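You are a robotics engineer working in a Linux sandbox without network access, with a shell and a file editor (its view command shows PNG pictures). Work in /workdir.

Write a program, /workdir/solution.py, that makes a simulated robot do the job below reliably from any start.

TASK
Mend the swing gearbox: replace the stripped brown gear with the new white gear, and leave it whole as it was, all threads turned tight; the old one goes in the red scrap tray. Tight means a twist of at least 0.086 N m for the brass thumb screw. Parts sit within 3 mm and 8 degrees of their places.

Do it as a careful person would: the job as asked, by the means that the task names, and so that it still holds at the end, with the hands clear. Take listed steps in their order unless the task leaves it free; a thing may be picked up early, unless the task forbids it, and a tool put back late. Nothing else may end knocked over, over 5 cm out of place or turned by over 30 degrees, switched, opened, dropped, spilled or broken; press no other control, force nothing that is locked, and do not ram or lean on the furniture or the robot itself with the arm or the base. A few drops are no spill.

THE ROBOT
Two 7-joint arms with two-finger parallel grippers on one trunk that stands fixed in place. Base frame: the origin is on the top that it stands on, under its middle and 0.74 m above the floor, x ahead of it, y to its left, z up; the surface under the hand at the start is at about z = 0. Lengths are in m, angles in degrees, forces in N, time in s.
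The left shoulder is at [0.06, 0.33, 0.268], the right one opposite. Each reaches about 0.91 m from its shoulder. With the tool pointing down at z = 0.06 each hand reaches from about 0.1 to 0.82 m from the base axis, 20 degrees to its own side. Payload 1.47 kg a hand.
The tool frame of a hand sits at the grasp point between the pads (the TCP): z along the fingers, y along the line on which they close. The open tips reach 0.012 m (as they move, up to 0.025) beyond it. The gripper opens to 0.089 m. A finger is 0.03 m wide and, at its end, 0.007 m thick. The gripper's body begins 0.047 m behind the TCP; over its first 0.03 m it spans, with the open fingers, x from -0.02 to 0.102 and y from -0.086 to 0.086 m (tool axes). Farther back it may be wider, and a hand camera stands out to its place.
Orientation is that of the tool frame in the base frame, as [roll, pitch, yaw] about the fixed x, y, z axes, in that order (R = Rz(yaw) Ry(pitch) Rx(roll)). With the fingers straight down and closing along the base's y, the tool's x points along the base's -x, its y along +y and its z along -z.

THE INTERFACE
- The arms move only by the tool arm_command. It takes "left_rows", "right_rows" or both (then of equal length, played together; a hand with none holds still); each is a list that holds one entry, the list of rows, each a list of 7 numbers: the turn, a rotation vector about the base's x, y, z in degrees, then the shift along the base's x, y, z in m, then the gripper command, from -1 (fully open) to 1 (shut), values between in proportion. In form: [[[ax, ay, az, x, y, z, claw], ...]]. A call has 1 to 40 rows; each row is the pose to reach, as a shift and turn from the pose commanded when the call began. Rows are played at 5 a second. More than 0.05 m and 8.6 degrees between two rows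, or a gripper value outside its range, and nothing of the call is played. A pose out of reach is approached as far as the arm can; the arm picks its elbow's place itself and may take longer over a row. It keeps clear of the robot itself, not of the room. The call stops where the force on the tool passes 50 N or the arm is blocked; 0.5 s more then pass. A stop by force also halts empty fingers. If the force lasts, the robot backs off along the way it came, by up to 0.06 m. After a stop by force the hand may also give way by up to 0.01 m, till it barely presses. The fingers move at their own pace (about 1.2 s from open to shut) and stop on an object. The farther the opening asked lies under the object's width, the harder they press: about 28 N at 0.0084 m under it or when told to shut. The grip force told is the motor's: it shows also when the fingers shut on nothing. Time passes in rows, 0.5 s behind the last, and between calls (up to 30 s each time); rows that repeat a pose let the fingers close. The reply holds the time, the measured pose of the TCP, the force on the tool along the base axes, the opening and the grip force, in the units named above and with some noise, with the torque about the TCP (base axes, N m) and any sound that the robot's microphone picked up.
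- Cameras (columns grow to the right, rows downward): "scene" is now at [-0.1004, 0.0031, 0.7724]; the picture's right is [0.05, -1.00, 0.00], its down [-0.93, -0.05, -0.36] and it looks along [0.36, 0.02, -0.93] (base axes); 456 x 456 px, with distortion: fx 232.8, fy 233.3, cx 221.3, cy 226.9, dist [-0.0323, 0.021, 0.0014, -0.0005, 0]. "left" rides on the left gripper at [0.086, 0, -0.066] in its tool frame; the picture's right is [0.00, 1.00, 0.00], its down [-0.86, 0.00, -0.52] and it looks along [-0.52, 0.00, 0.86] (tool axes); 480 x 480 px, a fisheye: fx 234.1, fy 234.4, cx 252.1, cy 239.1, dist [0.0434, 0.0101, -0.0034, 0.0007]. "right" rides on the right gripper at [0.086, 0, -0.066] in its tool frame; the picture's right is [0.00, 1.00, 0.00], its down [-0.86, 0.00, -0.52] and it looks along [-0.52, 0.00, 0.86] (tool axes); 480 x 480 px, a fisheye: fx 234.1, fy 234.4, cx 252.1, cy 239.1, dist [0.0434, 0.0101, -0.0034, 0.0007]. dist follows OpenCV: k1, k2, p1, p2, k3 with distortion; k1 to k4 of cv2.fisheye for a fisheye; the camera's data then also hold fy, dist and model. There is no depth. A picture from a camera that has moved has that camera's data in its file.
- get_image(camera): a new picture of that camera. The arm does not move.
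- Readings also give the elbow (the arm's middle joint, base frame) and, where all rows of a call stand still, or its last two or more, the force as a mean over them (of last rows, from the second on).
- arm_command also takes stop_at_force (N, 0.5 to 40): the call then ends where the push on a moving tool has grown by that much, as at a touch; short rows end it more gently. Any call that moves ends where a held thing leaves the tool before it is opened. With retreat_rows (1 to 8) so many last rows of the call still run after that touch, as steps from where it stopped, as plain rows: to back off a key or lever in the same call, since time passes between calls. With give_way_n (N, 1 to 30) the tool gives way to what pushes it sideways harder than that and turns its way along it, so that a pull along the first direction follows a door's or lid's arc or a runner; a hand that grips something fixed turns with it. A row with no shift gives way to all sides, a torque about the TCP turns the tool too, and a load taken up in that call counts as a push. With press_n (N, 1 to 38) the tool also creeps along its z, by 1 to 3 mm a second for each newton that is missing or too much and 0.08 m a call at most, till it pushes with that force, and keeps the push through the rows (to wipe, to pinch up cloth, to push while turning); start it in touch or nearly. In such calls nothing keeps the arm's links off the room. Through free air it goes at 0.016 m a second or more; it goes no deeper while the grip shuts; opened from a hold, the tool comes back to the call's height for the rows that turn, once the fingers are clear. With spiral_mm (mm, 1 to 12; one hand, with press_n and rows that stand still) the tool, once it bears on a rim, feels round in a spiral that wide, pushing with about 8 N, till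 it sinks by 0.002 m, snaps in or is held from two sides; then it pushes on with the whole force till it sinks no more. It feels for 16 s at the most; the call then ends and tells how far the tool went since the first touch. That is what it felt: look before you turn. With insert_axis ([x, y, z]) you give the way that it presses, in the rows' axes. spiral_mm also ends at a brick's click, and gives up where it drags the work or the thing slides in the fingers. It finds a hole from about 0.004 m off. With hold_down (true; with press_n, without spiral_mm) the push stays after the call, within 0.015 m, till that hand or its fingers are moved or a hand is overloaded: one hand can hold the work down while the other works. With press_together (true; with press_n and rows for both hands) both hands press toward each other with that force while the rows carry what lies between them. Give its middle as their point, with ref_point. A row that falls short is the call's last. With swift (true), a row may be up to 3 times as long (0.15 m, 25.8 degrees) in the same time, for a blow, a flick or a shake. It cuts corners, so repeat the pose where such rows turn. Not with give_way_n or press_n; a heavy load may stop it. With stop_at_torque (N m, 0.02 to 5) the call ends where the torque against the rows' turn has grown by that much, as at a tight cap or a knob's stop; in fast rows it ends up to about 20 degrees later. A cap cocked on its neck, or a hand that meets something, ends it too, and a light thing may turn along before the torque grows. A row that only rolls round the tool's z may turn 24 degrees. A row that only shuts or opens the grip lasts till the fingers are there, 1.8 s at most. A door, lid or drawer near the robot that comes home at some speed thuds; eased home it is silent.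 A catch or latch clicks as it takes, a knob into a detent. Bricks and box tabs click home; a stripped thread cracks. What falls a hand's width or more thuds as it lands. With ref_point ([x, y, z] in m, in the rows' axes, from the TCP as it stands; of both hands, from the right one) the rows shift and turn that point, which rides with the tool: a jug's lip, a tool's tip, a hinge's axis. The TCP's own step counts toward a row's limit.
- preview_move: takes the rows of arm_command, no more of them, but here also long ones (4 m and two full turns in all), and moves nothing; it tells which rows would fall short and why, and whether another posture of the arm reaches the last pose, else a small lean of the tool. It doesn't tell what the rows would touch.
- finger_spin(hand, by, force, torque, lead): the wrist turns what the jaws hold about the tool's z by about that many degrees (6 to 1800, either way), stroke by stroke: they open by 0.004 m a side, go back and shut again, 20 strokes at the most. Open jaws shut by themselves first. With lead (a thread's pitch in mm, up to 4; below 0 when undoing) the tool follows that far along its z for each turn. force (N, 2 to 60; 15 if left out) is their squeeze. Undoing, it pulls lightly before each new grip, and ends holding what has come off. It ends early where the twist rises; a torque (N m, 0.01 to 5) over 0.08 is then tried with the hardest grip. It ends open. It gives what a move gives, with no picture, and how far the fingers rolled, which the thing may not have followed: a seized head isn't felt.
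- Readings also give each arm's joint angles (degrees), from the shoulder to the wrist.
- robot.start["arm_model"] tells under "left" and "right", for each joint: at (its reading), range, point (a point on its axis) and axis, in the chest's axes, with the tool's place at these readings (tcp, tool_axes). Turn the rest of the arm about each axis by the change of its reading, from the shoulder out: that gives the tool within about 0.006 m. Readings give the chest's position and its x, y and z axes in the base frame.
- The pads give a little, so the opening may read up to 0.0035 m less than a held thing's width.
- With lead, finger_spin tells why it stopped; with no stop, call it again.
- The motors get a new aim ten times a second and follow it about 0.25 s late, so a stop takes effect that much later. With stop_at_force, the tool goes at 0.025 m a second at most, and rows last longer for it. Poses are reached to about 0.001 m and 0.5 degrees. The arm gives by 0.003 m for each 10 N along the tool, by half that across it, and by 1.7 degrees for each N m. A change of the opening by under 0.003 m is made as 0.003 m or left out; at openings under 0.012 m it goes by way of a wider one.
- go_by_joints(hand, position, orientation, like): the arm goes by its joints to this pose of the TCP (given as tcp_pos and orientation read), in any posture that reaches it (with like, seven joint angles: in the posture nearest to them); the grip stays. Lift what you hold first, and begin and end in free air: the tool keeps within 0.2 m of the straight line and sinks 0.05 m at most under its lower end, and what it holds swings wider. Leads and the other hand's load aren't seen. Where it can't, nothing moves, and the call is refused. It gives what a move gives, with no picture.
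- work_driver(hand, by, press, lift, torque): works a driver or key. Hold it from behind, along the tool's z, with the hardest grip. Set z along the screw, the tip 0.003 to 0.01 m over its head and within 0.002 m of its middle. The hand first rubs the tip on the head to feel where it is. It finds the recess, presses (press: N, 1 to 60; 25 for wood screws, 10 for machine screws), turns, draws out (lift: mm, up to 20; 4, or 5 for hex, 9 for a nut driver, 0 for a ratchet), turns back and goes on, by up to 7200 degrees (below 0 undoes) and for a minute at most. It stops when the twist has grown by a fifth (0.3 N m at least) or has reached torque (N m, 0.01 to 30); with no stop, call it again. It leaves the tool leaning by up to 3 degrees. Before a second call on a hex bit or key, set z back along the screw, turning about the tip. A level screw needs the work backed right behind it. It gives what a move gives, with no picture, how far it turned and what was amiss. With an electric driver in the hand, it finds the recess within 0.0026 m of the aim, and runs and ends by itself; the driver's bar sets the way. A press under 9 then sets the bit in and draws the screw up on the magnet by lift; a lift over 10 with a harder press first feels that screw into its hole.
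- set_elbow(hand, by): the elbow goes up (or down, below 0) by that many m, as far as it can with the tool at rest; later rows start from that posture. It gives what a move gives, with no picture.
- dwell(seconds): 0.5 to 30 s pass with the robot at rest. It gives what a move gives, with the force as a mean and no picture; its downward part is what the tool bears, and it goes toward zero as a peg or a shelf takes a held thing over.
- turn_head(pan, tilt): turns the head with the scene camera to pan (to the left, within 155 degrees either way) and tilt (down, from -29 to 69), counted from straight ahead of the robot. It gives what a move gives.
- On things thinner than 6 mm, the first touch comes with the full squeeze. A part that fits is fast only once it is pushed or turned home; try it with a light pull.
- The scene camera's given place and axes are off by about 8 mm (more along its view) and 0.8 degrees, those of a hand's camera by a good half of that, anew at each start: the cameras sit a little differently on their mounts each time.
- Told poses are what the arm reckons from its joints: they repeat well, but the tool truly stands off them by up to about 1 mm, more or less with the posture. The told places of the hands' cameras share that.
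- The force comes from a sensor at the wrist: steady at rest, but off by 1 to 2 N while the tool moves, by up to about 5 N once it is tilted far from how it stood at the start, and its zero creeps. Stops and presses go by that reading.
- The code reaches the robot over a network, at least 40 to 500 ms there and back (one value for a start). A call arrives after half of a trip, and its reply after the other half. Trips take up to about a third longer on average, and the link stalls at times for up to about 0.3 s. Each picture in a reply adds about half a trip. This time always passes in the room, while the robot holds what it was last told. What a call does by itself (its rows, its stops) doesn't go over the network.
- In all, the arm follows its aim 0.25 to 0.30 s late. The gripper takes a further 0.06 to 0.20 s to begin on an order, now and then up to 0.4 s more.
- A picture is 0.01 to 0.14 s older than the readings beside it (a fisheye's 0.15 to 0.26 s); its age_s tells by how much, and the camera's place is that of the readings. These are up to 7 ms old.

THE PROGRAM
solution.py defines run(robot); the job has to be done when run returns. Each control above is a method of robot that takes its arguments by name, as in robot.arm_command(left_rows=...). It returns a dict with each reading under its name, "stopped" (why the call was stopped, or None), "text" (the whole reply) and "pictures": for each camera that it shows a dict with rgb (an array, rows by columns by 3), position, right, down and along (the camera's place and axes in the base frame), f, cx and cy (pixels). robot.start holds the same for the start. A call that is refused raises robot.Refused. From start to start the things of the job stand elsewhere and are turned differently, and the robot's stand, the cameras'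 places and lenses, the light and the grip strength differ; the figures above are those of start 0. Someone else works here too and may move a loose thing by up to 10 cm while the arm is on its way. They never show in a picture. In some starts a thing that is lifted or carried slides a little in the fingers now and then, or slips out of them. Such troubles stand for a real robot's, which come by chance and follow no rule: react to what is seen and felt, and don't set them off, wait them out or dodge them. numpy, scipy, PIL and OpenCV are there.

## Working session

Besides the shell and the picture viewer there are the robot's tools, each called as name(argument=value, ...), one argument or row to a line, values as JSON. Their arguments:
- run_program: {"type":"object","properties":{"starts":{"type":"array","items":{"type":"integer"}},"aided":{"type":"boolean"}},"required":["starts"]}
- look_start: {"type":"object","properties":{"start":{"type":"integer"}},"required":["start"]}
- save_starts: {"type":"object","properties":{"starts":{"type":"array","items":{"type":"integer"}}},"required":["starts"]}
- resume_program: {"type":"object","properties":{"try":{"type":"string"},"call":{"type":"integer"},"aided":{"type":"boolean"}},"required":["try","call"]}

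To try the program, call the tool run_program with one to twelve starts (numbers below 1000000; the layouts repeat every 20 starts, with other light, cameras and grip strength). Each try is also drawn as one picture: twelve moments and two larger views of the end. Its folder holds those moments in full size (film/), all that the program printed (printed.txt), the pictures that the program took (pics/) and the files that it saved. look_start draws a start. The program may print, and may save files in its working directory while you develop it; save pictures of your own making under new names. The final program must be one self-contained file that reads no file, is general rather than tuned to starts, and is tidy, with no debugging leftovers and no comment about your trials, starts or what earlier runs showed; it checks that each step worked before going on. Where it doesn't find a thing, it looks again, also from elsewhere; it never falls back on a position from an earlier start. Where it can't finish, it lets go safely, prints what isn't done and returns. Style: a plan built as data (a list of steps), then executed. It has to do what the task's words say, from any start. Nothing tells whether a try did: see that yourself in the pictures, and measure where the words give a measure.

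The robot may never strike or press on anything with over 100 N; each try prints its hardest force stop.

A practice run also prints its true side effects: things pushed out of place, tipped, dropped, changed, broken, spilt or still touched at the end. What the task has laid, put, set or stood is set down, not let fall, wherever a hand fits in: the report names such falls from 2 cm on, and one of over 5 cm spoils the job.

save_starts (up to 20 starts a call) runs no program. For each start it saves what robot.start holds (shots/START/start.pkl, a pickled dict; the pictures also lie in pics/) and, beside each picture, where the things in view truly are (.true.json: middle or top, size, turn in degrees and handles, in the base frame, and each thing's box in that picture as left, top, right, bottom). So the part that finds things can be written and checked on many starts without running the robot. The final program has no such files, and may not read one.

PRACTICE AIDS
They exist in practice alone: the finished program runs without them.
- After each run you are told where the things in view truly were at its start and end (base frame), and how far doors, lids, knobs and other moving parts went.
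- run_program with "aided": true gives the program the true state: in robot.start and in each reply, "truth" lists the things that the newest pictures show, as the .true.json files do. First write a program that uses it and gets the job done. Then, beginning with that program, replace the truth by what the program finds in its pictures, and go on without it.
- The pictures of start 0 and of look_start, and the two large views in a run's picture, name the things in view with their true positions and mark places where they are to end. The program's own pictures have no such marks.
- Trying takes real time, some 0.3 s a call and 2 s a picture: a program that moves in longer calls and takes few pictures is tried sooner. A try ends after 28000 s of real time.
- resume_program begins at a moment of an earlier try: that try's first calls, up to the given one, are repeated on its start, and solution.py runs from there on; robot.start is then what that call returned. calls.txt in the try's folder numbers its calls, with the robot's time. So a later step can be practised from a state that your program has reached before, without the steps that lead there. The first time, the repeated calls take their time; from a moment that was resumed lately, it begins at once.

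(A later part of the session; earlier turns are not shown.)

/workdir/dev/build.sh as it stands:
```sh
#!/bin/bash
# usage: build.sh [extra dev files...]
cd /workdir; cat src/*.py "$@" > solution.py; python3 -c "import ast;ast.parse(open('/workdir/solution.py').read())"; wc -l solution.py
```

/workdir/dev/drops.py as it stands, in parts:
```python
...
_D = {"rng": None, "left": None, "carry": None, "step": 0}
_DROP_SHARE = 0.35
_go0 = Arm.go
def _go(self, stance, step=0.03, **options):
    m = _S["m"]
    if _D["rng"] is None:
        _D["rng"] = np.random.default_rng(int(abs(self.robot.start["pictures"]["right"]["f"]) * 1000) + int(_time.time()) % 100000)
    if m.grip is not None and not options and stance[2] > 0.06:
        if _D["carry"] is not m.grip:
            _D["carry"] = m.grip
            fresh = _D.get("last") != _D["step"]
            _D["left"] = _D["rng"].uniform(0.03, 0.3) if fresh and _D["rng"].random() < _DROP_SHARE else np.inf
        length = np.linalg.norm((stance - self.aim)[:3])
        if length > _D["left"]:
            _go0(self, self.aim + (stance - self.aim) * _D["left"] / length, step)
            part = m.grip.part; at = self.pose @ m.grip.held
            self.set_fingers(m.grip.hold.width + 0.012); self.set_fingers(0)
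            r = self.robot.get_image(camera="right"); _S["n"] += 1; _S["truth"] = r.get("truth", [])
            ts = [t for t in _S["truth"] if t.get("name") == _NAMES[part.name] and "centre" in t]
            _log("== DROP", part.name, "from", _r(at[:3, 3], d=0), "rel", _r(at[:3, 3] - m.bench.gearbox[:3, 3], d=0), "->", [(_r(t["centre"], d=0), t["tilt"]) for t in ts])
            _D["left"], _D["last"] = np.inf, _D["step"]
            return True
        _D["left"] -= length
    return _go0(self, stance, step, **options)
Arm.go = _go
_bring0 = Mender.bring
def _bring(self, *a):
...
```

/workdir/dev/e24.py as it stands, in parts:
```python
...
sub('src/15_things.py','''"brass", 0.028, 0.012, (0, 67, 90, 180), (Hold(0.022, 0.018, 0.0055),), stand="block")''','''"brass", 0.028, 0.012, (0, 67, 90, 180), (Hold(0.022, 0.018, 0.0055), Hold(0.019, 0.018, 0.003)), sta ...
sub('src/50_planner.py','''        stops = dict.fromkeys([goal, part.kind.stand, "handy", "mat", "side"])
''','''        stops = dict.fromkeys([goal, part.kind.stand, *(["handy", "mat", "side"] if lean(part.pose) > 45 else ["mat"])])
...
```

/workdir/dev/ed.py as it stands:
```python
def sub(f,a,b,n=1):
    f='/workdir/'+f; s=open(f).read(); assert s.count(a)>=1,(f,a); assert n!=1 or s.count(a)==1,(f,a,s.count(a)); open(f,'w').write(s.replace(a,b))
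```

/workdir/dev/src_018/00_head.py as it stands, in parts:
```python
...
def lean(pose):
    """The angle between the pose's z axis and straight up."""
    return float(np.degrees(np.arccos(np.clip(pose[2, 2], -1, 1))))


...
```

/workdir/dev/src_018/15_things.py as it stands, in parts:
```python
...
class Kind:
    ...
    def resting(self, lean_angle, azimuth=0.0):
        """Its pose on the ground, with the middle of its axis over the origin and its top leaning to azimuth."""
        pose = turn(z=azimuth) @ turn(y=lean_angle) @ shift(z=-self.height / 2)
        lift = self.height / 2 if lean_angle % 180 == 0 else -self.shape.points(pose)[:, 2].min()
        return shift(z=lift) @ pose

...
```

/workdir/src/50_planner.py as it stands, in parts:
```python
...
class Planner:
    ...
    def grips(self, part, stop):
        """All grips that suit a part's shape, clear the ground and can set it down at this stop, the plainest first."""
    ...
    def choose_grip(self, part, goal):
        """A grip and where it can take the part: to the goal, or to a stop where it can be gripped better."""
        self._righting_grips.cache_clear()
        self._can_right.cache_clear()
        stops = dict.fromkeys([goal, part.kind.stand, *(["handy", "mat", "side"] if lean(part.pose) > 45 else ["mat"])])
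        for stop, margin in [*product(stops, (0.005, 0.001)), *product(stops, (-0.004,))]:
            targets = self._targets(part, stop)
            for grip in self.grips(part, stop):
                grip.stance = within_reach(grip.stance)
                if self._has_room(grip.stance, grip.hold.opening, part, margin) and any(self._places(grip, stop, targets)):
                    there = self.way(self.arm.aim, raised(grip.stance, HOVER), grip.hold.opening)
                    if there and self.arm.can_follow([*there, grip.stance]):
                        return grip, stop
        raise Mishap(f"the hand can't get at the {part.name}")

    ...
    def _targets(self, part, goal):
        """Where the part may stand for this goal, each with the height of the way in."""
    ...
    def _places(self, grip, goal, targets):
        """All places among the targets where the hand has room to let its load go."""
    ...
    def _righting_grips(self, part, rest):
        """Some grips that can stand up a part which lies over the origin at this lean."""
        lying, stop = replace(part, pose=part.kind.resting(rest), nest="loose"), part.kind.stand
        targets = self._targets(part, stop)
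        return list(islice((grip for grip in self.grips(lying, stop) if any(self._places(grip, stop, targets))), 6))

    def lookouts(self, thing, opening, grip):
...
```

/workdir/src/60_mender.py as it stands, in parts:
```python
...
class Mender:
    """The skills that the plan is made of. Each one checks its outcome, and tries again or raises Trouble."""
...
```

```bash
cd /workdir/dev; python3 - <<'E'
from ed import sub
sub('src/50_planner.py','''        lying, stop = replace(part, pose=part.kind.resting(rest), nest="loose"), part.kind.stand
        targets = self._targets(part, stop)
        return list(islice((grip for grip in self.grips(lying, stop) if any(self._places(grip, stop, targets))), 6))
''','''        lying = replace(part, pose=part.kind.resting(rest), nest="loose")
        targets = self._targets(part, "mat")
        return list(islice((grip for grip in self.grips(lying, "mat") if any(self._places(grip, "mat", targets))), 6))
''')
E
timeout 560 python3 u11.py "[('mat',67,16),('mat',90,16),('block',180,4)]"
```

```text
017_start5 mat rest 67 G [322. -20.] rel [  25. -133.] az 6 handy(0>0) block(-45>22) OK 6s
017_start9 mat rest 67 G [ 323. -119.] rel [  66. -116.] az -18 handy(0>0) handy(0>23) block(-45>22) OK 4s
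016_start6 mat rest 67 G [273. -70.] rel [-13. -88.] az 33 handy(-15>-15 tight) handy(0>23) handy(0>23) handy(0>23) handy(0>23) handy(0>23) 13s
016_start17 mat rest 67 G [ 323. -220.] rel [-124.   -1.] az -150 handy(0>0) handy(0>23) handy(0>23) handy(0>23) handy(0>23) handy(0>23) 8s
016_start12 mat rest 67 G [324. -21.] rel [  38. -161.] az 29 side(0>0) mat(32>-58) block(0>0) OK 22s
018_start27 mat rest 67 G [274. -70.] rel [ -26. -221.] az 103 block(-45>22) OK 1s
018_start37 mat rest 67 G [ 323. -219.] rel [ 115. -267.] az 135 block(-45>22) OK 1s
018_start21 mat rest 67 G [323. -19.] rel [  46. -175.] az 81 block(-45>22) OK 1s
017_start5 mat rest 67 G [322. -20.] rel [ -51. -153.] az -76 block(-45>22) OK 1s
017_start9 mat rest 67 G [ 323. -119.] rel [  55. -308.] az -80 block(-45>22) OK 1s
016_start6 mat rest 67 G [273. -70.] rel [  11. -286.] az 54 block(-45>22) OK 2s
016_start17 mat rest 67 G [ 323. -220.] rel [ -45. -167.] az -176 handy(0>0) handy(0>23) handy(0>23) handy(0>23) block(-45>22) OK 6s
016_start12 mat rest 67 G [324. -21.] rel [ -43. -122.] az 41 side(0>0) mat(15>-52) block(0>0) OK 26s
018_start27 mat rest 67 G [274. -70.] rel [-111. -176.] az 94 handy(-15>-15) handy(0>0) handy(0>0) handy(0>0) handy(0>0) handy(0>0) 26s
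018_start37 mat rest 67 G [ 323. -219.] rel [  -8. -293.] az -50 handy(0>0) handy(0>-23) handy(0>23) handy(0>-23) handy(0>-23) handy(0>23) 16s
018_start21 mat rest 67 G [323. -19.] rel [   2. -121.] az 124 handy(-8>-8) handy(0>-23) handy(0>-23) handy(0>-23) handy(0>-23) handy(0>-23) 12s
017_start5 mat rest 90 G [322. -20.] rel [ -37. -127.] az -89 handy(0>-23) handy(0>23) block(-45>22) OK 7s
017_start9 mat rest 90 G [ 323. -119.] rel [  35. -139.] az 76 handy(0>23) handy(0>23) handy(0>23) handy(0>23) handy(0>23) block(-45>22) OK 7s
016_start6 mat rest 90 G [273. -70.] rel [-63. -32.] az 140 NOGRIP 5s
016_start17 mat rest 90 G [ 323. -220.] rel [ 112. -120.] az -145 handy(0>-23) block(-45>22) OK 4s
016_start12 mat rest 90 G [324. -21.] rel [ 101. -160.] az -158 mat(-58>32) block(0>0) OK 6s
018_start27 mat rest 90 G [274. -70.] rel [  10. -242.] az 179 handy(0>0) handy(0>0) handy(0>0) handy(0>0) handy(0>0) handy(0>0) 28s
018_start37 mat rest 90 G [ 323. -219.] rel [-83. -43.] az 86 handy(-58>-28) handy(0>-23) handy(0>-23) handy(0>23) handy(0>23) handy(0>-23) 18s
018_start21 mat rest 90 G [323. -19.] rel [-60. -12.] az 71 NOGRIP 3s
017_start5 mat rest 90 G [322. -20.] rel [  97. -276.] az 8 handy(0>-23) handy(0>23) handy(0>23) handy(0>23) handy(0>23) handy(0>23) 16s
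017_start9 mat rest 90 G [ 323. -119.] rel [  99. -175.] az 179 handy(0>23) handy(0>23) block(-45>22) OK 3s
016_start6 mat rest 90 G [273. -70.] rel [ -33. -197.] az -157 handy(0>23) handy(0>23) handy(0>23) handy(0>23) handy(0>23) handy(0>23) 9s
016_start17 mat rest 90 G [ 323. -220.] rel [  35. -163.] az 30 handy(0>23) handy(0>23) handy(0>23) block(-45>22) OK 4s
016_start12 mat rest 90 G [324. -21.] rel [  4. -79.] az 175 NOGRIP 5s
018_start27 mat rest 90 G [274. -70.] rel [ -10. -230.] az 161 handy(0>0) handy(0>0) handy(0>0) handy(0>0) handy(0>0) handy(0>0) 27s
018_start37 mat rest 90 G [ 323. -219.] rel [ -24. -147.] az 167 handy(0>23) handy(0>-23) handy(0>-23) handy(0>23) handy(0>-23) handy(0>0) 17s
018_start21 mat rest 90 G [323. -19.] rel [-25. -78.] az 33 handy(-15>-38 tight) handy(0>-23) handy(0>-23) handy(0>-23) handy(0>-23) handy(0>0) 15s
017_start5 block rest 180 G [322. -20.] rel [  42. -230.] az 10 handy(8>-52) handy(0>23) handy(0>23) block(-45>22) OK 13s
017_start9 block rest 180 G [ 323. -119.] rel [  54. -241.] az 171 handy(15>-45) handy(0>23) handy(0>23) block(-45>22) OK 11s
016_start6 block rest 180 G [273. -70.] rel [  31. -207.] az -123 handy(25>-35) handy(0>23) handy(0>23) handy(0>23) block(-45>22) OK 17s
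016_start17 block rest 180 G [ 323. -220.] rel [  55. -221.] az -126 handy(25>-35) handy(0>23) block(-45>22) OK 12s
```

```bash
cd /workdir/dev; python3 - <<'E'
from ed import sub
sub('src/50_planner.py','''[goal, part.kind.stand, *(["handy", "mat", "side"] if lean(part.pose) > 45 else ["mat"])]''','''[goal, part.kind.stand, "mat", *(["handy", "side"] if lean(part.pose) > 45 else [])]''')
E
timeout 560 python3 u11.py "[('mat',67,16),('mat',90,16),('block',180,4)]"
```

```text
017_start5 mat rest 67 G [322. -20.] rel [  25. -133.] az 6 mat(15>-52) block(0>0) OK 4s
017_start9 mat rest 67 G [ 323. -119.] rel [  66. -116.] az -18 mat(15>-52) block(0>0) OK 2s
016_start6 mat rest 67 G [273. -70.] rel [-13. -88.] az 33 handy(-15>-15 tight) mat(32>-58) block(0>0) OK 6s
016_start17 mat rest 67 G [ 323. -220.] rel [-124.   -1.] az -150 handy(0>0) mat(32>-58) block(0>0) OK 2s
016_start12 mat rest 67 G [324. -21.] rel [  38. -161.] az 29 side(0>0) mat(32>-58) block(0>0) OK 11s
018_start27 mat rest 67 G [274. -70.] rel [ -26. -221.] az 103 block(-45>22) OK 1s
018_start37 mat rest 67 G [ 323. -219.] rel [ 115. -267.] az 135 block(-45>22) OK 1s
018_start21 mat rest 67 G [323. -19.] rel [  46. -175.] az 81 block(-45>22) OK 1s
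017_start5 mat rest 67 G [322. -20.] rel [ -51. -153.] az -76 block(-45>22) OK 1s
017_start9 mat rest 67 G [ 323. -119.] rel [  55. -308.] az -80 block(-45>22) OK 1s
016_start6 mat rest 67 G [273. -70.] rel [  11. -286.] az 54 block(-45>22) OK 2s
016_start17 mat rest 67 G [ 323. -220.] rel [ -45. -167.] az -176 handy(0>0) mat(32>-58) block(0>0) OK 2s
016_start12 mat rest 67 G [324. -21.] rel [ -43. -122.] az 41 side(0>0) mat(15>-52) block(0>0) OK 13s
018_start27 mat rest 67 G [274. -70.] rel [-111. -176.] az 94 mat(15>-52) block(0>0) OK 3s
018_start37 mat rest 67 G [ 323. -219.] rel [  -8. -293.] az -50 mat(15>-52) block(0>0) OK 3s
018_start21 mat rest 67 G [323. -19.] rel [   2. -121.] az 124 handy(-8>-8) mat(32>-58) block(0>0) OK 4s
017_start5 mat rest 90 G [322. -20.] rel [ -37. -127.] az -89 mat(32>-58) block(0>0) OK 1s
017_start9 mat rest 90 G [ 323. -119.] rel [  35. -139.] az 76 handy(0>23) mat(32>-58) block(0>0) OK 2s
016_start6 mat rest 90 G [273. -70.] rel [-63. -32.] az 140 NOGRIP 5s
016_start17 mat rest 90 G [ 323. -220.] rel [ 112. -120.] az -145 mat(-58>32) block(0>0) OK 1s
016_start12 mat rest 90 G [324. -21.] rel [ 101. -160.] az -158 mat(-58>32) block(0>0) OK 1s
018_start27 mat rest 90 G [274. -70.] rel [  10. -242.] az 179 handy(0>0) mat(32>-58) block(0>0) OK 5s
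018_start37 mat rest 90 G [ 323. -219.] rel [-83. -43.] az 86 handy(-58>-28) mat(32>-58) block(0>0) OK 7s
018_start21 mat rest 90 G [323. -19.] rel [-60. -12.] az 71 NOGRIP 3s
017_start5 mat rest 90 G [322. -20.] rel [  97. -276.] az 8 mat(32>-58) block(0>0) OK 1s
017_start9 mat rest 90 G [ 323. -119.] rel [  99. -175.] az 179 mat(-58>32) block(0>0) OK 1s
016_start6 mat rest 90 G [273. -70.] rel [ -33. -197.] az -157 handy(0>23) mat(32>-58) block(0>0) OK 2s
016_start17 mat rest 90 G [ 323. -220.] rel [  35. -163.] az 30 mat(32>-58) block(0>0) OK 1s
016_start12 mat rest 90 G [324. -21.] rel [  4. -79.] az 175 NOGRIP 5s
018_start27 mat rest 90 G [274. -70.] rel [ -10. -230.] az 161 handy(0>0) mat(32>-58) block(0>0) OK 5s
018_start37 mat rest 90 G [ 323. -219.] rel [ -24. -147.] az 167 handy(0>23) mat(32>-58) block(0>0) OK 3s
018_start21 mat rest 90 G [323. -19.] rel [-25. -78.] az 33 handy(-15>-38 tight) mat(32>-58) block(0>0) OK 5s
017_start5 block rest 180 G [322. -20.] rel [  42. -230.] az 10 handy(8>-52) mat(32>-58) block(0>0) OK 9s
017_start9 block rest 180 G [ 323. -119.] rel [  54. -241.] az 171 handy(15>-45) mat(32>-58) block(0>0) OK 11s
016_start6 block rest 180 G [273. -70.] rel [  31. -207.] az -123 handy(25>-35) mat(32>-58) block(0>0) OK 14s
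016_start17 block rest 180 G [ 323. -220.] rel [  55. -221.] az -126 handy(25>-35) mat(32>-58) block(0>0) OK 12s
```

```bash
cd /workdir/dev; python3 - <<'E'
s=open('drops.py').read()
s=s.replace('''_D["rng"].uniform(0.03, 0.3) if fresh and _D["rng"].random() < _DROP_SHARE else np.inf''','''_D["rng"].uniform(0.04, 0.26) if fresh and _D["rng"].random() < _DROP_SHARE.get(m.grip.part.name.split()[-1], 0) else np.inf''')
s=s.replace('_DROP_SHARE = 0.35','_DROP_SHARE = {"screw": 0.45, "knob": 0.2, "gear": 0.2, "cover": 0.0}')
s=s[:s.index('_bring0 =')]+'''_carry0 = Mender.carry_out
def _carry(self, *a):
    _D["step"] += 1
    return _carry0(self, *a)
Mender.carry_out = _carry
'''
open('drops.py','w').write(s)
E
cd ..; dev/build.sh dev/trace.py dev/drops.py
```

```text
1869 solution.py
```

run_program(
  starts=[21,37,26,27,20,23,29,30,33,34,35,36],
  aided=true,
)

```text
start 21: the program ran to its end; ended at 892 s after 487 calls; force stops 0; side effects: none; picture: runs/020_start21/film.png
truly, at the start (base frame, m): white gear middle [0.42, -0.003, 0.013], turned -106.0 degrees; cream gearbox cover middle [0.323, -0.033, 0.081], turned -90.0 degrees; brass thumb screw middle [0.283, -0.02, 0.081], turned -90.0 degrees; brass thumb screw middle [0.363, -0.02, 0.081], turned -90.0 degrees; black swing knob middle [0.323, -0.02, 0.105], turned -90.0 degrees; red scrap tray top [0.208, 0.029, 0.004], turned -142.0 degrees; screw block middle [0.368, -0.255, 0.009], turned -90.0 degrees; leaflet middle [0.624, 0.012, 0.133], turned -87.0 degrees; red scrap tray middle [0.208, 0.029, 0.012], turned -142.0 degrees; black dimmer knob middle [0.353, 0.395, 0.008], turned -90.0 degrees; cream fan regulator middle [0.273, 0.425, 0.02], turned -90.0 degrees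; blue regulator knob middle [0.353, 0.455, 0.008], turned -55.0 degrees
truly, at the end (base frame, m): white gear middle [0.323, -0.02, 0.069], turned 164.0 degrees; cream gearbox cover middle [0.323, -0.033, 0.081], turned -90.0 degrees; brass thumb screw middle [0.283, -0.02, 0.081], turned -156.0 degrees; brass thumb screw middle [0.363, -0.02, 0.081], turned 19.0 degrees; black swing knob middle [0.323, -0.02, 0.105], turned -89.0 degrees; stripped brown gear middle [0.208, 0.03, 0.017], turned -91.0 degrees; red scrap tray top [0.208, 0.029, 0.004], turned -142.0 degrees; red scrap tray middle [0.208, 0.029, 0.012], turned -142.0 degrees; white socket module middle [0.273, 0.51, 0.015], turned -90.0 degrees; cream fan regulator middle [0.273, 0.425, 0.02], turned -90.0 degrees; grey dimmer module middle [0.353, 0.52, 0.02], turned -90.0 degrees; blue regulator knob middle [0.353, 0.455, 0.008], turned -55.0 degrees; black dimmer knob middle [0.353, 0.395, 0.008], turned -90.0 degrees; screw block middle [0.37, -0.253, 0.009], turned -92.0 degrees; fan switchboard middle [0.333, 0.7, 0.023], turned -90.0 degrees
25 80 201 342 371 403 439 481 512 543 Mishap: the near screw slipped out of the fingers.
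608 639 736 840 866 881 889

start 37: the program ran to its end; ended at 1540 s after 846 calls; force stops 0; side effects: none; picture: runs/020_start37/film.png
truly, at the start (base frame, m): white gear middle [0.419, -0.188, 0.013], turned 172.0 degrees; cream gearbox cover middle [0.323, -0.233, 0.081], turned -90.0 degrees; brass thumb screw middle [0.283, -0.22, 0.081], turned -90.0 degrees; brass thumb screw middle [0.363, -0.22, 0.081], turned -90.0 degrees; black swing knob middle [0.323, -0.22, 0.105], turned -90.0 degrees; red scrap tray top [0.303, 0.035, 0.004], turned -90.0 degrees; screw block middle [0.368, -0.455, 0.009], turned -90.0 degrees; leaflet middle [0.589, -0.248, 0.133], turned -78.0 degrees; red scrap tray middle [0.303, 0.035, 0.012], turned -90.0 degrees; black dimmer knob middle [0.353, 0.195, 0.008], turned -90.0 degrees
truly, at the end (base frame, m): white gear middle [0.323, -0.22, 0.069], turned 94.0 degrees; cream gearbox cover middle [0.324, -0.233, 0.081], turned -89.0 degrees; brass thumb screw middle [0.283, -0.22, 0.081], turned 73.0 degrees; brass thumb screw middle [0.363, -0.22, 0.081], turned -69.0 degrees; black swing knob middle [0.477, -0.269, 0.01], turned 121.0 degrees; stripped brown gear middle [0.304, 0.035, 0.017], turned -90.0 degrees; red scrap tray top [0.303, 0.035, 0.004], turned -90.0 degrees; leaflet middle [0.589, -0.248, 0.133], turned -78.0 degrees; screw block middle [0.368, -0.457, 0.009], turned -87.0 degrees; fan switchboard middle [0.333, 0.5, 0.023], turned -90.0 degrees; white socket module middle [0.273, 0.31, 0.015], turned -90.0 degrees; grey dimmer module middle [0.353, 0.32, 0.02], turned -90.0 degrees; cream fan regulator middle [0.273, 0.225, 0.02], turned -90.0 degrees; red scrap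 tray middle [0.303, 0.035, 0.012], turned -90.0 degrees; blue regulator knob middle [0.353, 0.255, 0.008], turned -55.0 degrees
32 88 Mishap: the near screw slipped out of the fingers.
297 Mishap: the far screw slipped out of the fingers.
493 527 564 635 672 706 741 Mishap: the near screw slipped out of the fingers.
932 968 1074 1182 Mishap: the knob slipped out of the fingers.
Mishap: the hand can't get at the knob.
Mishap: the hand can't get at the knob.
Mishap: the hand can't get at the knob.
Mishap: the hand can't get at the knob.
Mishap: the hand can't get at the knob.
Mishap: the hand can't get at the knob.
Mishap: the hand can't get at the knob.
Stopped: it went wrong 8 times.
Not done: put the knob on; press the knob home; check the work.

start 26: the program ran to its end; ended at 635 s after 415 calls; force stops 0; side effects: gb screw is still touched; picture: runs/020_start26/film.png
truly, at the start (base frame, m): white gear middle [0.373, -0.099, 0.013], turned -129.0 degrees; cream gearbox cover middle [0.273, -0.083, 0.081], turned -90.0 degrees; brass thumb screw middle [0.233, -0.07, 0.081], turned -90.0 degrees; brass thumb screw middle [0.313, -0.07, 0.081], turned -90.0 degrees; black swing knob middle [0.273, -0.07, 0.105], turned -90.0 degrees; red scrap tray top [0.253, 0.185, 0.004], turned -90.0 degrees; leaflet middle [0.512, 0.051, 0.133], turned -91.0 degrees; screw block middle [0.318, -0.305, 0.009], turned -90.0 degrees; red scrap tray middle [0.253, 0.185, 0.012], turned -90.0 degrees; black dimmer knob middle [0.303, 0.345, 0.008], turned -90.0 degrees
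truly, at the end (base frame, m): white gear middle [0.273, -0.07, 0.069], turned 140.0 degrees; cream gearbox cover middle [0.273, -0.083, 0.081], turned -90.0 degrees; brass thumb screw middle [0.273, -0.115, 0.131], turned -15.0 degrees; brass thumb screw middle [0.313, -0.07, 0.084], turned 162.0 degrees; black swing knob middle [0.168, -0.02, 0.01], turned -91.0 degrees; stripped brown gear middle [0.253, 0.188, 0.017], turned -90.0 degrees; red scrap tray top [0.253, 0.185, 0.004], turned -90.0 degrees; screw block middle [0.318, -0.305, 0.009], turned -90.0 degrees; leaflet middle [0.512, 0.051, 0.133], turned -91.0 degrees; red scrap tray middle [0.253, 0.185, 0.012], turned -90.0 degrees; white socket module middle [0.223, 0.46, 0.015], turned -90.0 degrees; grey dimmer module middle [0.303, 0.47, 0.02], turned -90.0 degrees; cream fan regulator middle [0.223, 0.375, 0.02], turned -90.0 degrees; blue regulator knob middle [0.303, 0.405, 0.008], turned -55.0 degrees; fan switchboard middle [0.283, 0.65, 0.023], turned -90.0 degrees; black dimmer knob middle [0.303, 0.345, 0.008], turned -90.0 degrees
26 81 200 319 351 381 419 458 488 522 Mishap: the near screw slipped out of the fingers.
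Mishap: the arm fell short.
Stopped: row 1 steps farther than a row can; nothing moved.
Not done: put the near screw in; start the near screw's thread; tighten the near screw; tighten the far screw; put the knob on; press the knob home; check the work.

start 27: the program ran to its end; ended at 973 s after 531 calls; force stops 0; side effects: none; picture: runs/020_start27/film.png
truly, at the start (base frame, m): white gear middle [0.331, -0.145, 0.013], turned 81.0 degrees; cream gearbox cover middle [0.273, -0.083, 0.081], turned -90.0 degrees; brass thumb screw middle [0.233, -0.07, 0.081], turned -90.0 degrees; brass thumb screw middle [0.313, -0.07, 0.081], turned -90.0 degrees; black swing knob middle [0.273, -0.07, 0.105], turned -90.0 degrees; red scrap tray top [0.253, 0.185, 0.004], turned -90.0 degrees; leaflet middle [0.538, 0.045, 0.133], turned -101.0 degrees; screw block middle [0.318, -0.305, 0.009], turned -90.0 degrees; red scrap tray middle [0.253, 0.185, 0.012], turned -90.0 degrees; black dimmer knob middle [0.303, 0.345, 0.008], turned -90.0 degrees
truly, at the end (base frame, m): white gear middle [0.273, -0.07, 0.069], turned 83.0 degrees; cream gearbox cover middle [0.273, -0.083, 0.081], turned -91.0 degrees; brass thumb screw middle [0.233, -0.07, 0.081], turned -165.0 degrees; brass thumb screw middle [0.313, -0.07, 0.081], turned 23.0 degrees; black swing knob middle [0.273, -0.07, 0.105], turned -89.0 degrees; stripped brown gear middle [0.253, 0.185, 0.017], turned -86.0 degrees; red scrap tray top [0.253, 0.185, 0.004], turned -90.0 degrees; red scrap tray middle [0.253, 0.185, 0.012], turned -90.0 degrees; white socket module middle [0.223, 0.46, 0.015], turned -90.0 degrees; black dimmer knob middle [0.303, 0.345, 0.008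], turned -90.0 degrees; grey dimmer module middle [0.303, 0.47, 0.02], turned -90.0 degrees; leaflet middle [0.538, 0.045, 0.133], turned -101.0 degrees; cream fan regulator middle [0.223, 0.375, 0.02], turned -90.0 degrees; blue regulator knob middle [0.303, 0.405, 0.008], turned -55.0 degrees; fan switchboard middle [0.283, 0.65, 0.023], turned -90.0 degrees
27 84 Mishap: the near screw slipped out of the fingers.
267 395 426 Mishap: the brown gear slipped out of the fingers.
479 532 570 607 644 675 711 816 920 946 960 969

start 20: the program ran to its end; ended at 1286 s after 783 calls; force stops 0; side effects: none; picture: runs/020_start20/film.png
truly, at the start (base frame, m): white gear middle [0.213, -0.068, 0.013], turned -113.0 degrees; cream gearbox cover middle [0.323, -0.133, 0.081], turned -90.0 degrees; brass thumb screw middle [0.283, -0.12, 0.081], turned -90.0 degrees; brass thumb screw middle [0.363, -0.12, 0.081], turned -90.0 degrees; black swing knob middle [0.323, -0.12, 0.105], turned -90.0 degrees; red scrap tray top [0.303, 0.135, 0.004], turned -90.0 degrees; leaflet middle [0.593, -0.018, 0.133], turned -95.0 degrees; red scrap tray middle [0.303, 0.135, 0.012], turned -90.0 degrees; black dimmer knob middle [0.353, 0.295, 0.008], turned -90.0 degrees; screw block middle [0.368, -0.355, 0.009], turned -90.0 degrees; cream fan regulator middle [0.273, 0.325, 0.02], turned -90.0 degrees; blue regulator knob middle [0.353, 0.355, 0.008], turned -55.0 degrees
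truly, at the end (base frame, m): white gear middle [0.323, -0.12, 0.069], turned -121.0 degrees; cream gearbox cover middle [0.322, -0.133, 0.081], turned -91.0 degrees; brass thumb screw middle [0.283, -0.12, 0.081], turned -23.0 degrees; brass thumb screw middle [0.363, -0.12, 0.081], turned -118.0 degrees; black swing knob middle [0.323, -0.12, 0.105], turned -90.0 degrees; stripped brown gear middle [0.303, 0.135, 0.017], turned -91.0 degrees; red scrap tray top [0.303, 0.135, 0.004], turned -90.0 degrees; red scrap tray middle [0.303, 0.135, 0.012], turned -90.0 degrees; black dimmer knob middle [0.353, 0.295, 0.008], turned -90.0 degrees; white socket module middle [0.273, 0.41, 0.015], turned -90.0 degrees; cream fan regulator middle [0.273, 0.325, 0.02], turned -90.0 degrees; leaflet middle [0.593, -0.018, 0.133], turned -95.0 degrees; fan switchboard middle [0.333, 0.6, 0.023], turned -90.0 degrees; grey dimmer module middle [0.353, 0.42, 0.02], turned -90.0 degrees; blue regulator knob middle [0.353, 0.355, 0.008], turned -55.0 degrees
26 80 Mishap: the near screw slipped out of the fingers.
261 399 436 465 503 544 Mishap: the far screw slipped out of the fingers.
942 972 1000 1033 1127 1224 1262 1274 1282

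start 23: the program ran to its end; ended at 587 s after 312 calls; force stops 0; side effects: gb wheel is still touched; picture: runs/020_start23/film.png
truly, at the start (base frame, m): white gear middle [0.431, -0.069, 0.013], turned -171.0 degrees; cream gearbox cover middle [0.323, -0.133, 0.081], turned -90.0 degrees; brass thumb screw middle [0.283, -0.12, 0.081], turned -90.0 degrees; brass thumb screw middle [0.363, -0.12, 0.081], turned -90.0 degrees; black swing knob middle [0.323, -0.12, 0.105], turned -90.0 degrees; red scrap tray top [0.303, 0.135, 0.004], turned -90.0 degrees; red scrap tray middle [0.303, 0.135, 0.012], turned -90.0 degrees; leaflet middle [0.602, -0.111, 0.133], turned -98.0 degrees; screw block middle [0.368, -0.355, 0.009], turned -90.0 degrees; black dimmer knob middle [0.353, 0.295, 0.008], turned -90.0 degrees; cream fan regulator middle [0.273, 0.325, 0.02], turned -90.0 degrees; blue regulator knob middle [0.353, 0.355, 0.008], turned -55.0 degrees
truly, at the end (base frame, m): black crank gear middle [0.323, -0.144, 0.055], turned -90.0 degrees; white gear middle [0.356, -0.256, 0.112], turned -140.0 degrees; cream gearbox cover middle [0.158, 0.047, 0.009], turned -90.0 degrees; brass thumb screw middle [0.368, -0.377, 0.024], turned -103.0 degrees; brass thumb screw middle [0.368, -0.333, 0.024], turned -100.0 degrees; black swing knob middle [0.218, -0.043, 0.01], turned -90.0 degrees; stripped brown gear middle [0.303, 0.134, 0.017], turned -90.0 degrees; red scrap tray top [0.303, 0.135, 0.004], turned -90.0 degrees; screw block middle [0.368, -0.355, 0.009], turned -90.0 degrees; leaflet middle [0.602, -0.111, 0.133], turned -98.0 degrees; white socket module middle [0.273, 0.41, 0.015], turned -90.0 degrees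; fan switchboard middle [0.333, 0.6, 0.023], turned -90.0 degrees; grey dimmer module middle [0.353, 0.42, 0.02], turned -90.0 degrees; cream fan regulator middle [0.273, 0.325, 0.02], turned -90.0 degrees; blue regulator knob middle [0.353, 0.355, 0.008], turned -55.0 degrees; red scrap tray middle [0.303, 0.135, 0.012], turned -90.0 degrees
30 92 221 353 388 424 Mishap: the white gear slipped out of the fingers.
Mishap: the arm fell short.
Stopped: row 1 steps farther than a row can; nothing moved.
Not done: fit the white gear; put the cover on; put the far screw in; start the far screw's thread; put the near screw in; start the near screw's thread; tighten the near screw; tighten the far screw; put the knob on; press the knob home; check the work.

start 29: the program ran to its end; ended at 291 s after 174 calls; force stops 0; side effects: none; picture: runs/020_start29/film.png
truly, at the start (base frame, m): white gear middle [0.187, -0.226, 0.013], turned 35.0 degrees; cream gearbox cover middle [0.323, -0.133, 0.081], turned -90.0 degrees; brass thumb screw middle [0.283, -0.12, 0.081], turned -90.0 degrees; brass thumb screw middle [0.363, -0.12, 0.081], turned -90.0 degrees; black swing knob middle [0.323, -0.12, 0.105], turned -90.0 degrees; red scrap tray top [0.303, 0.135, 0.004], turned -90.0 degrees; screw block middle [0.368, -0.355, 0.009], turned -90.0 degrees; leaflet middle [0.616, -0.207, 0.133], turned -88.0 degrees; red scrap tray middle [0.303, 0.135, 0.012], turned -90.0 degrees; black dimmer knob middle [0.353, 0.295, 0.008], turned -90.0 degrees
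truly, at the end (base frame, m): white gear middle [0.187, -0.226, 0.013], turned 35.0 degrees; cream gearbox cover middle [0.323, -0.133, 0.081], turned -90.0 degrees; brass thumb screw middle [0.056, -0.008, 0.009], turned -50.0 degrees; brass thumb screw middle [0.363, -0.12, 0.081], turned -90.0 degrees; black swing knob middle [0.219, -0.07, 0.01], turned -90.0 degrees; red scrap tray top [0.303, 0.135, 0.004], turned -90.0 degrees; red scrap tray middle [0.303, 0.135, 0.012], turned -90.0 degrees; cream fan regulator middle [0.273, 0.325, 0.02], turned -90.0 degrees; black dimmer knob middle [0.353, 0.295, 0.008], turned -90.0 degrees; white socket module middle [0.273, 0.41, 0.015], turned -90.0 degrees; blue regulator knob middle [0.353, 0.355, 0.008], turned -55.0 degrees; fan switchboard middle [0.333, 0.6, 0.023], turned -90.0 degrees; grey dimmer module middle [0.353, 0.42, 0.02], turned -90.0 degrees
28 85 Mishap: the near screw slipped out of the fingers.
Stopped: the near screw is nowhere to be seen.
Not done: take the near screw out; take the far screw out; lift the cover off; put the brown gear in the scrap tray; fit the white gear; put the cover on; put the far screw in; start the far screw's thread; put the near screw in; start the near screw's thread; tighten the near screw; tighten the far screw; put the knob on; press the knob home; check the work.

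start 30: the program ran to its end; ended at 1192 s after 624 calls; force stops 0; side effects: none; picture: runs/020_start30/film.png
truly, at the start (base frame, m): white gear middle [0.463, 0.012, 0.013], turned 28.0 degrees; cream gearbox cover middle [0.323, -0.133, 0.081], turned -90.0 degrees; brass thumb screw middle [0.283, -0.12, 0.081], turned -90.0 degrees; brass thumb screw middle [0.363, -0.12, 0.081], turned -90.0 degrees; black swing knob middle [0.323, -0.12, 0.105], turned -90.0 degrees; red scrap tray top [0.303, 0.135, 0.004], turned -90.0 degrees; red scrap tray middle [0.303, 0.135, 0.012], turned -90.0 degrees; black dimmer knob middle [0.353, 0.295, 0.008], turned -90.0 degrees; leaflet middle [0.57, -0.232, 0.133], turned -90.0 degrees; cream fan regulator middle [0.273, 0.325, 0.02], turned -90.0 degrees; screw block middle [0.368, -0.355, 0.009], turned -90.0 degrees; blue regulator knob middle [0.353, 0.355, 0.008], turned -55.0 degrees; grey dimmer module middle [0.353, 0.42, 0.02], turned -90.0 degrees
truly, at the end (base frame, m): white gear middle [0.323, -0.12, 0.069], turned 27.0 degrees; cream gearbox cover middle [0.323, -0.133, 0.081], turned -90.0 degrees; brass thumb screw middle [0.283, -0.12, 0.081], turned 42.0 degrees; brass thumb screw middle [0.363, -0.12, 0.081], turned 26.0 degrees; black swing knob middle [0.323, -0.12, 0.105], turned -90.0 degrees; stripped brown gear middle [0.306, 0.134, 0.017], turned -90.0 degrees; red scrap tray top [0.303, 0.135, 0.004], turned -90.0 degrees; red scrap tray middle [0.303, 0.135, 0.012], turned -90.0 degrees; black dimmer knob middle [0.353, 0.295, 0.008], turned -90.0 degrees; white socket module middle [0.273, 0.41, 0.015], turned -90.0 degrees; cream fan regulator middle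 [0.273, 0.325, 0.02], turned -90.0 degrees; fan switchboard middle [0.333, 0.6, 0.023], turned -90.0 degrees; grey dimmer module middle [0.353, 0.42, 0.02], turned -90.0 degrees; blue regulator knob middle [0.353, 0.355, 0.008], turned -55.0 degrees; leaflet middle [0.57, -0.232, 0.133], turned -90.0 degrees
30 89 220 348 383 417 458 505 Mishap: the far screw slipped out of the fingers.
818 855 889 928 1031 1133 1163 1178 1188

start 33: the program ran to its end; ended at 279 s after 168 calls; force stops 0; side effects: none; picture: runs/020_start33/film.png
truly, at the start (base frame, m): white gear middle [0.117, -0.207, 0.013], turned -165.0 degrees; cream gearbox cover middle [0.323, -0.033, 0.081], turned -90.0 degrees; brass thumb screw middle [0.283, -0.02, 0.081], turned -90.0 degrees; brass thumb screw middle [0.363, -0.02, 0.081], turned -90.0 degrees; black swing knob middle [0.323, -0.02, 0.105], turned -90.0 degrees; red scrap tray top [0.303, 0.235, 0.004], turned -90.0 degrees; red scrap tray middle [0.303, 0.235, 0.012], turned -90.0 degrees; leaflet middle [0.611, 0.023, 0.133], turned -92.0 degrees; screw block middle [0.368, -0.255, 0.009], turned -90.0 degrees; black dimmer knob middle [0.353, 0.395, 0.008], turned -90.0 degrees; cream fan regulator middle [0.273, 0.425, 0.02], turned -90.0 degrees; blue regulator knob middle [0.353, 0.455, 0.008], turned -55.0 degrees
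truly, at the end (base frame, m): white gear middle [0.117, -0.207, 0.013], turned -165.0 degrees; cream gearbox cover middle [0.323, -0.033, 0.081], turned -90.0 degrees; brass thumb screw middle [0.204, 0.755, 0.009], turned 88.0 degrees; brass thumb screw middle [0.363, -0.02, 0.081], turned -90.0 degrees; black swing knob middle [0.219, -0.069, 0.01], turned -90.0 degrees; red scrap tray top [0.303, 0.235, 0.004], turned -90.0 degrees; white socket module middle [0.273, 0.51, 0.015], turned -90.0 degrees; cream duct ring middle [0.173, -0.77, 0.017], turned -90.0 degrees; cream fan regulator middle [0.273, 0.425, 0.02], turned -90.0 degrees; grey dimmer module middle [0.353, 0.52, 0.02], turned -90.0 degrees; blue regulator knob middle [0.353, 0.455, 0.008], turned -55.0 degrees; black dimmer knob middle [0.353, 0.395, 0.008], turned -90.0 degrees; small black guard middle [0.363, -0.77, 0.02], turned -90.0 degrees; fan switchboard middle [0.333, 0.7, 0.023], turned -90.0 degrees; screw block middle [0.368, -0.255, 0.009], turned -90.0 degrees; red scrap tray middle [0.303, 0.235, 0.012], turned -90.0 degrees
25 79 Mishap: the near screw slipped out of the fingers.
Stopped: the near screw is nowhere to be seen.
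Not done: take the near screw out; take the far screw out; lift the cover off; put the brown gear in the scrap tray; fit the white gear; put the cover on; put the far screw in; start the far screw's thread; put the near screw in; start the near screw's thread; tighten the near screw; tighten the far screw; put the knob on; press the knob home; check the work.

start 34: the program ran to its end; ended at 1157 s after 617 calls; force stops 0; side effects: none; picture: runs/020_start34/film.png
truly, at the start (base frame, m): white gear middle [0.153, -0.185, 0.013], turned 85.0 degrees; cream gearbox cover middle [0.323, -0.133, 0.081], turned -90.0 degrees; brass thumb screw middle [0.283, -0.12, 0.081], turned -90.0 degrees; brass thumb screw middle [0.363, -0.12, 0.081], turned -90.0 degrees; black swing knob middle [0.323, -0.12, 0.105], turned -90.0 degrees; red scrap tray top [0.303, 0.135, 0.004], turned -90.0 degrees; leaflet middle [0.598, -0.207, 0.133], turned -88.0 degrees; screw block middle [0.368, -0.355, 0.009], turned -90.0 degrees; red scrap tray middle [0.303, 0.135, 0.012], turned -90.0 degrees; black dimmer knob middle [0.353, 0.295, 0.008], turned -90.0 degrees; cream fan regulator middle [0.273, 0.325, 0.02], turned -90.0 degrees
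truly, at the end (base frame, m): white gear middle [0.323, -0.12, 0.069], turned 25.0 degrees; cream gearbox cover middle [0.323, -0.133, 0.081], turned -90.0 degrees; brass thumb screw middle [0.283, -0.12, 0.081], turned 40.0 degrees; brass thumb screw middle [0.363, -0.12, 0.081], turned -93.0 degrees; black swing knob middle [0.323, -0.12, 0.105], turned -91.0 degrees; stripped brown gear middle [0.303, 0.135, 0.017], turned -90.0 degrees; red scrap tray top [0.303, 0.135, 0.004], turned -90.0 degrees; red scrap tray middle [0.303, 0.135, 0.012], turned -90.0 degrees; black dimmer knob middle [0.353, 0.295, 0.008], turned -90.0 degrees; white socket module middle [0.273, 0.41, 0.015], turned -90.0 degrees; cream fan regulator middle [0.273, 0.325, 0.02], turned -90.0 degrees; fan switchboard middle [0.333, 0.6, 0.023], turned -90.0 degrees; grey dimmer module middle [0.353, 0.42, 0.02], turned -90.0 degrees; blue regulator knob middle [0.353, 0.355, 0.008], turned -55.0 degrees; leaflet middle [0.598, -0.207, 0.133], turned -88.0 degrees
30 91 220 356 392 427 466 510 Mishap: the far screw slipped out of the fingers.
782 818 854 887 993 1099 1129 1142 1153

start 35: the program ran to its end; ended at 1317 s after 711 calls; force stops 1, the hardest at 50 N; side effects: none; picture: runs/020_start35/film.png
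truly, at the start (base frame, m): white gear middle [0.203, -0.088, 0.013], turned 36.0 degrees; cream gearbox cover middle [0.323, -0.033, 0.081], turned -90.0 degrees; brass thumb screw middle [0.283, -0.02, 0.081], turned -90.0 degrees; brass thumb screw middle [0.363, -0.02, 0.081], turned -90.0 degrees; black swing knob middle [0.323, -0.02, 0.105], turned -90.0 degrees; red scrap tray top [0.197, 0.018, 0.004], turned 1.0 degrees; leaflet middle [0.535, 0.012, 0.133], turned -87.0 degrees; screw block middle [0.368, -0.255, 0.009], turned -90.0 degrees; red scrap tray middle [0.197, 0.018, 0.012], turned 1.0 degrees
truly, at the end (base frame, m): white gear middle [0.323, -0.02, 0.069], turned 37.0 degrees; cream gearbox cover middle [0.323, -0.033, 0.081], turned -90.0 degrees; brass thumb screw middle [0.283, -0.02, 0.081], turned -49.0 degrees; brass thumb screw middle [0.363, -0.02, 0.081], turned 18.0 degrees; black swing knob middle [0.323, -0.02, 0.105], turned -89.0 degrees; stripped brown gear middle [0.199, 0.019, 0.017], turned -90.0 degrees; red scrap tray top [0.198, 0.02, 0.004], turned 0.0 degrees; red scrap tray middle [0.198, 0.02, 0.012], turned 0.0 degrees; white socket module middle [0.273, 0.51, 0.015], turned -90.0 degrees; cream fan regulator middle [0.273, 0.425, 0.02], turned -90.0 degrees; grey dimmer module middle [0.353, 0.52, 0.02], turned -90.0 degrees; blue regulator knob middle [0.353, 0.455, 0.008], turned -55.0 degrees; leaflet middle [0.535, 0.012, 0.133], turned -87.0 degrees; black dimmer knob middle [0.353, 0.395, 0.008], turned -90.0 degrees; screw block middle [0.368, -0.255, 0.009], turned -90.0 degrees; fan switchboard middle [0.333, 0.7, 0.023], turned -90.0 degrees
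28 84 Mishap: the near screw slipped out of the fingers.
Mishap: the fingers came down on something.
Mishap: the fingers came down on something.
Mishap: the fingers came down on something.
Mishap: the fingers came down on something.
587 713 750 782 824 861 896 929 Mishap: the near screw slipped out of the fingers.
1007 1040 1147 1250 1290 1304 1313

start 36: the program ran to its end; ended at 1063 s after 591 calls; force stops 0; side effects: none; picture: runs/020_start36/film.png
truly, at the start (base frame, m): white gear middle [0.103, -0.161, 0.013], turned 130.0 degrees; cream gearbox cover middle [0.323, -0.033, 0.081], turned -90.0 degrees; brass thumb screw middle [0.283, -0.02, 0.081], turned -90.0 degrees; brass thumb screw middle [0.363, -0.02, 0.081], turned -90.0 degrees; black swing knob middle [0.323, -0.02, 0.105], turned -90.0 degrees; red scrap tray top [0.303, 0.235, 0.004], turned -90.0 degrees; leaflet middle [0.511, 0.104, 0.133], turned -89.0 degrees; red scrap tray middle [0.303, 0.235, 0.012], turned -90.0 degrees; screw block middle [0.368, -0.255, 0.009], turned -90.0 degrees; black dimmer knob middle [0.353, 0.395, 0.008], turned -90.0 degrees; cream fan regulator middle [0.273, 0.425, 0.02], turned -90.0 degrees
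truly, at the end (base frame, m): white gear middle [0.323, -0.02, 0.069], turned 46.0 degrees; cream gearbox cover middle [0.323, -0.033, 0.081], turned -90.0 degrees; brass thumb screw middle [0.283, -0.02, 0.081], turned 39.0 degrees; brass thumb screw middle [0.363, -0.02, 0.081], turned 19.0 degrees; black swing knob middle [0.071, -0.017, 0.01], turned -104.0 degrees; stripped brown gear middle [0.303, 0.236, 0.017], turned -139.0 degrees; red scrap tray top [0.303, 0.235, 0.004], turned -90.0 degrees; white socket module middle [0.273, 0.51, 0.015], turned -90.0 degrees; cream duct ring middle [0.173, -0.77, 0.017], turned -90.0 degrees; cream fan regulator middle [0.273, 0.425, 0.02], turned -90.0 degrees; grey dimmer module middle [0.353, 0.52, 0.02], turned -90.0 degrees; blue regulator knob middle [0.353, 0.455, 0.008], turned -55.0 degrees; black dimmer knob middle [0.353, 0.395, 0.008], turned -90.0 degrees; small black guard middle [0.363, -0.77, 0.02], turned -90.0 degrees; fan switchboard middle [0.333, 0.7, 0.023], turned -90.0 degrees; screw block middle [0.368, -0.255, 0.009], turned -90.0 degrees
28 86 219 346 382 Mishap: the brown gear slipped out of the fingers.
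457 527 575 614 654 688 725 828 934 Mishap: the knob slipped out of the fingers.
Stopped: the knob is nowhere to be seen.
Not done: put the knob on; press the knob home; check the work.
```

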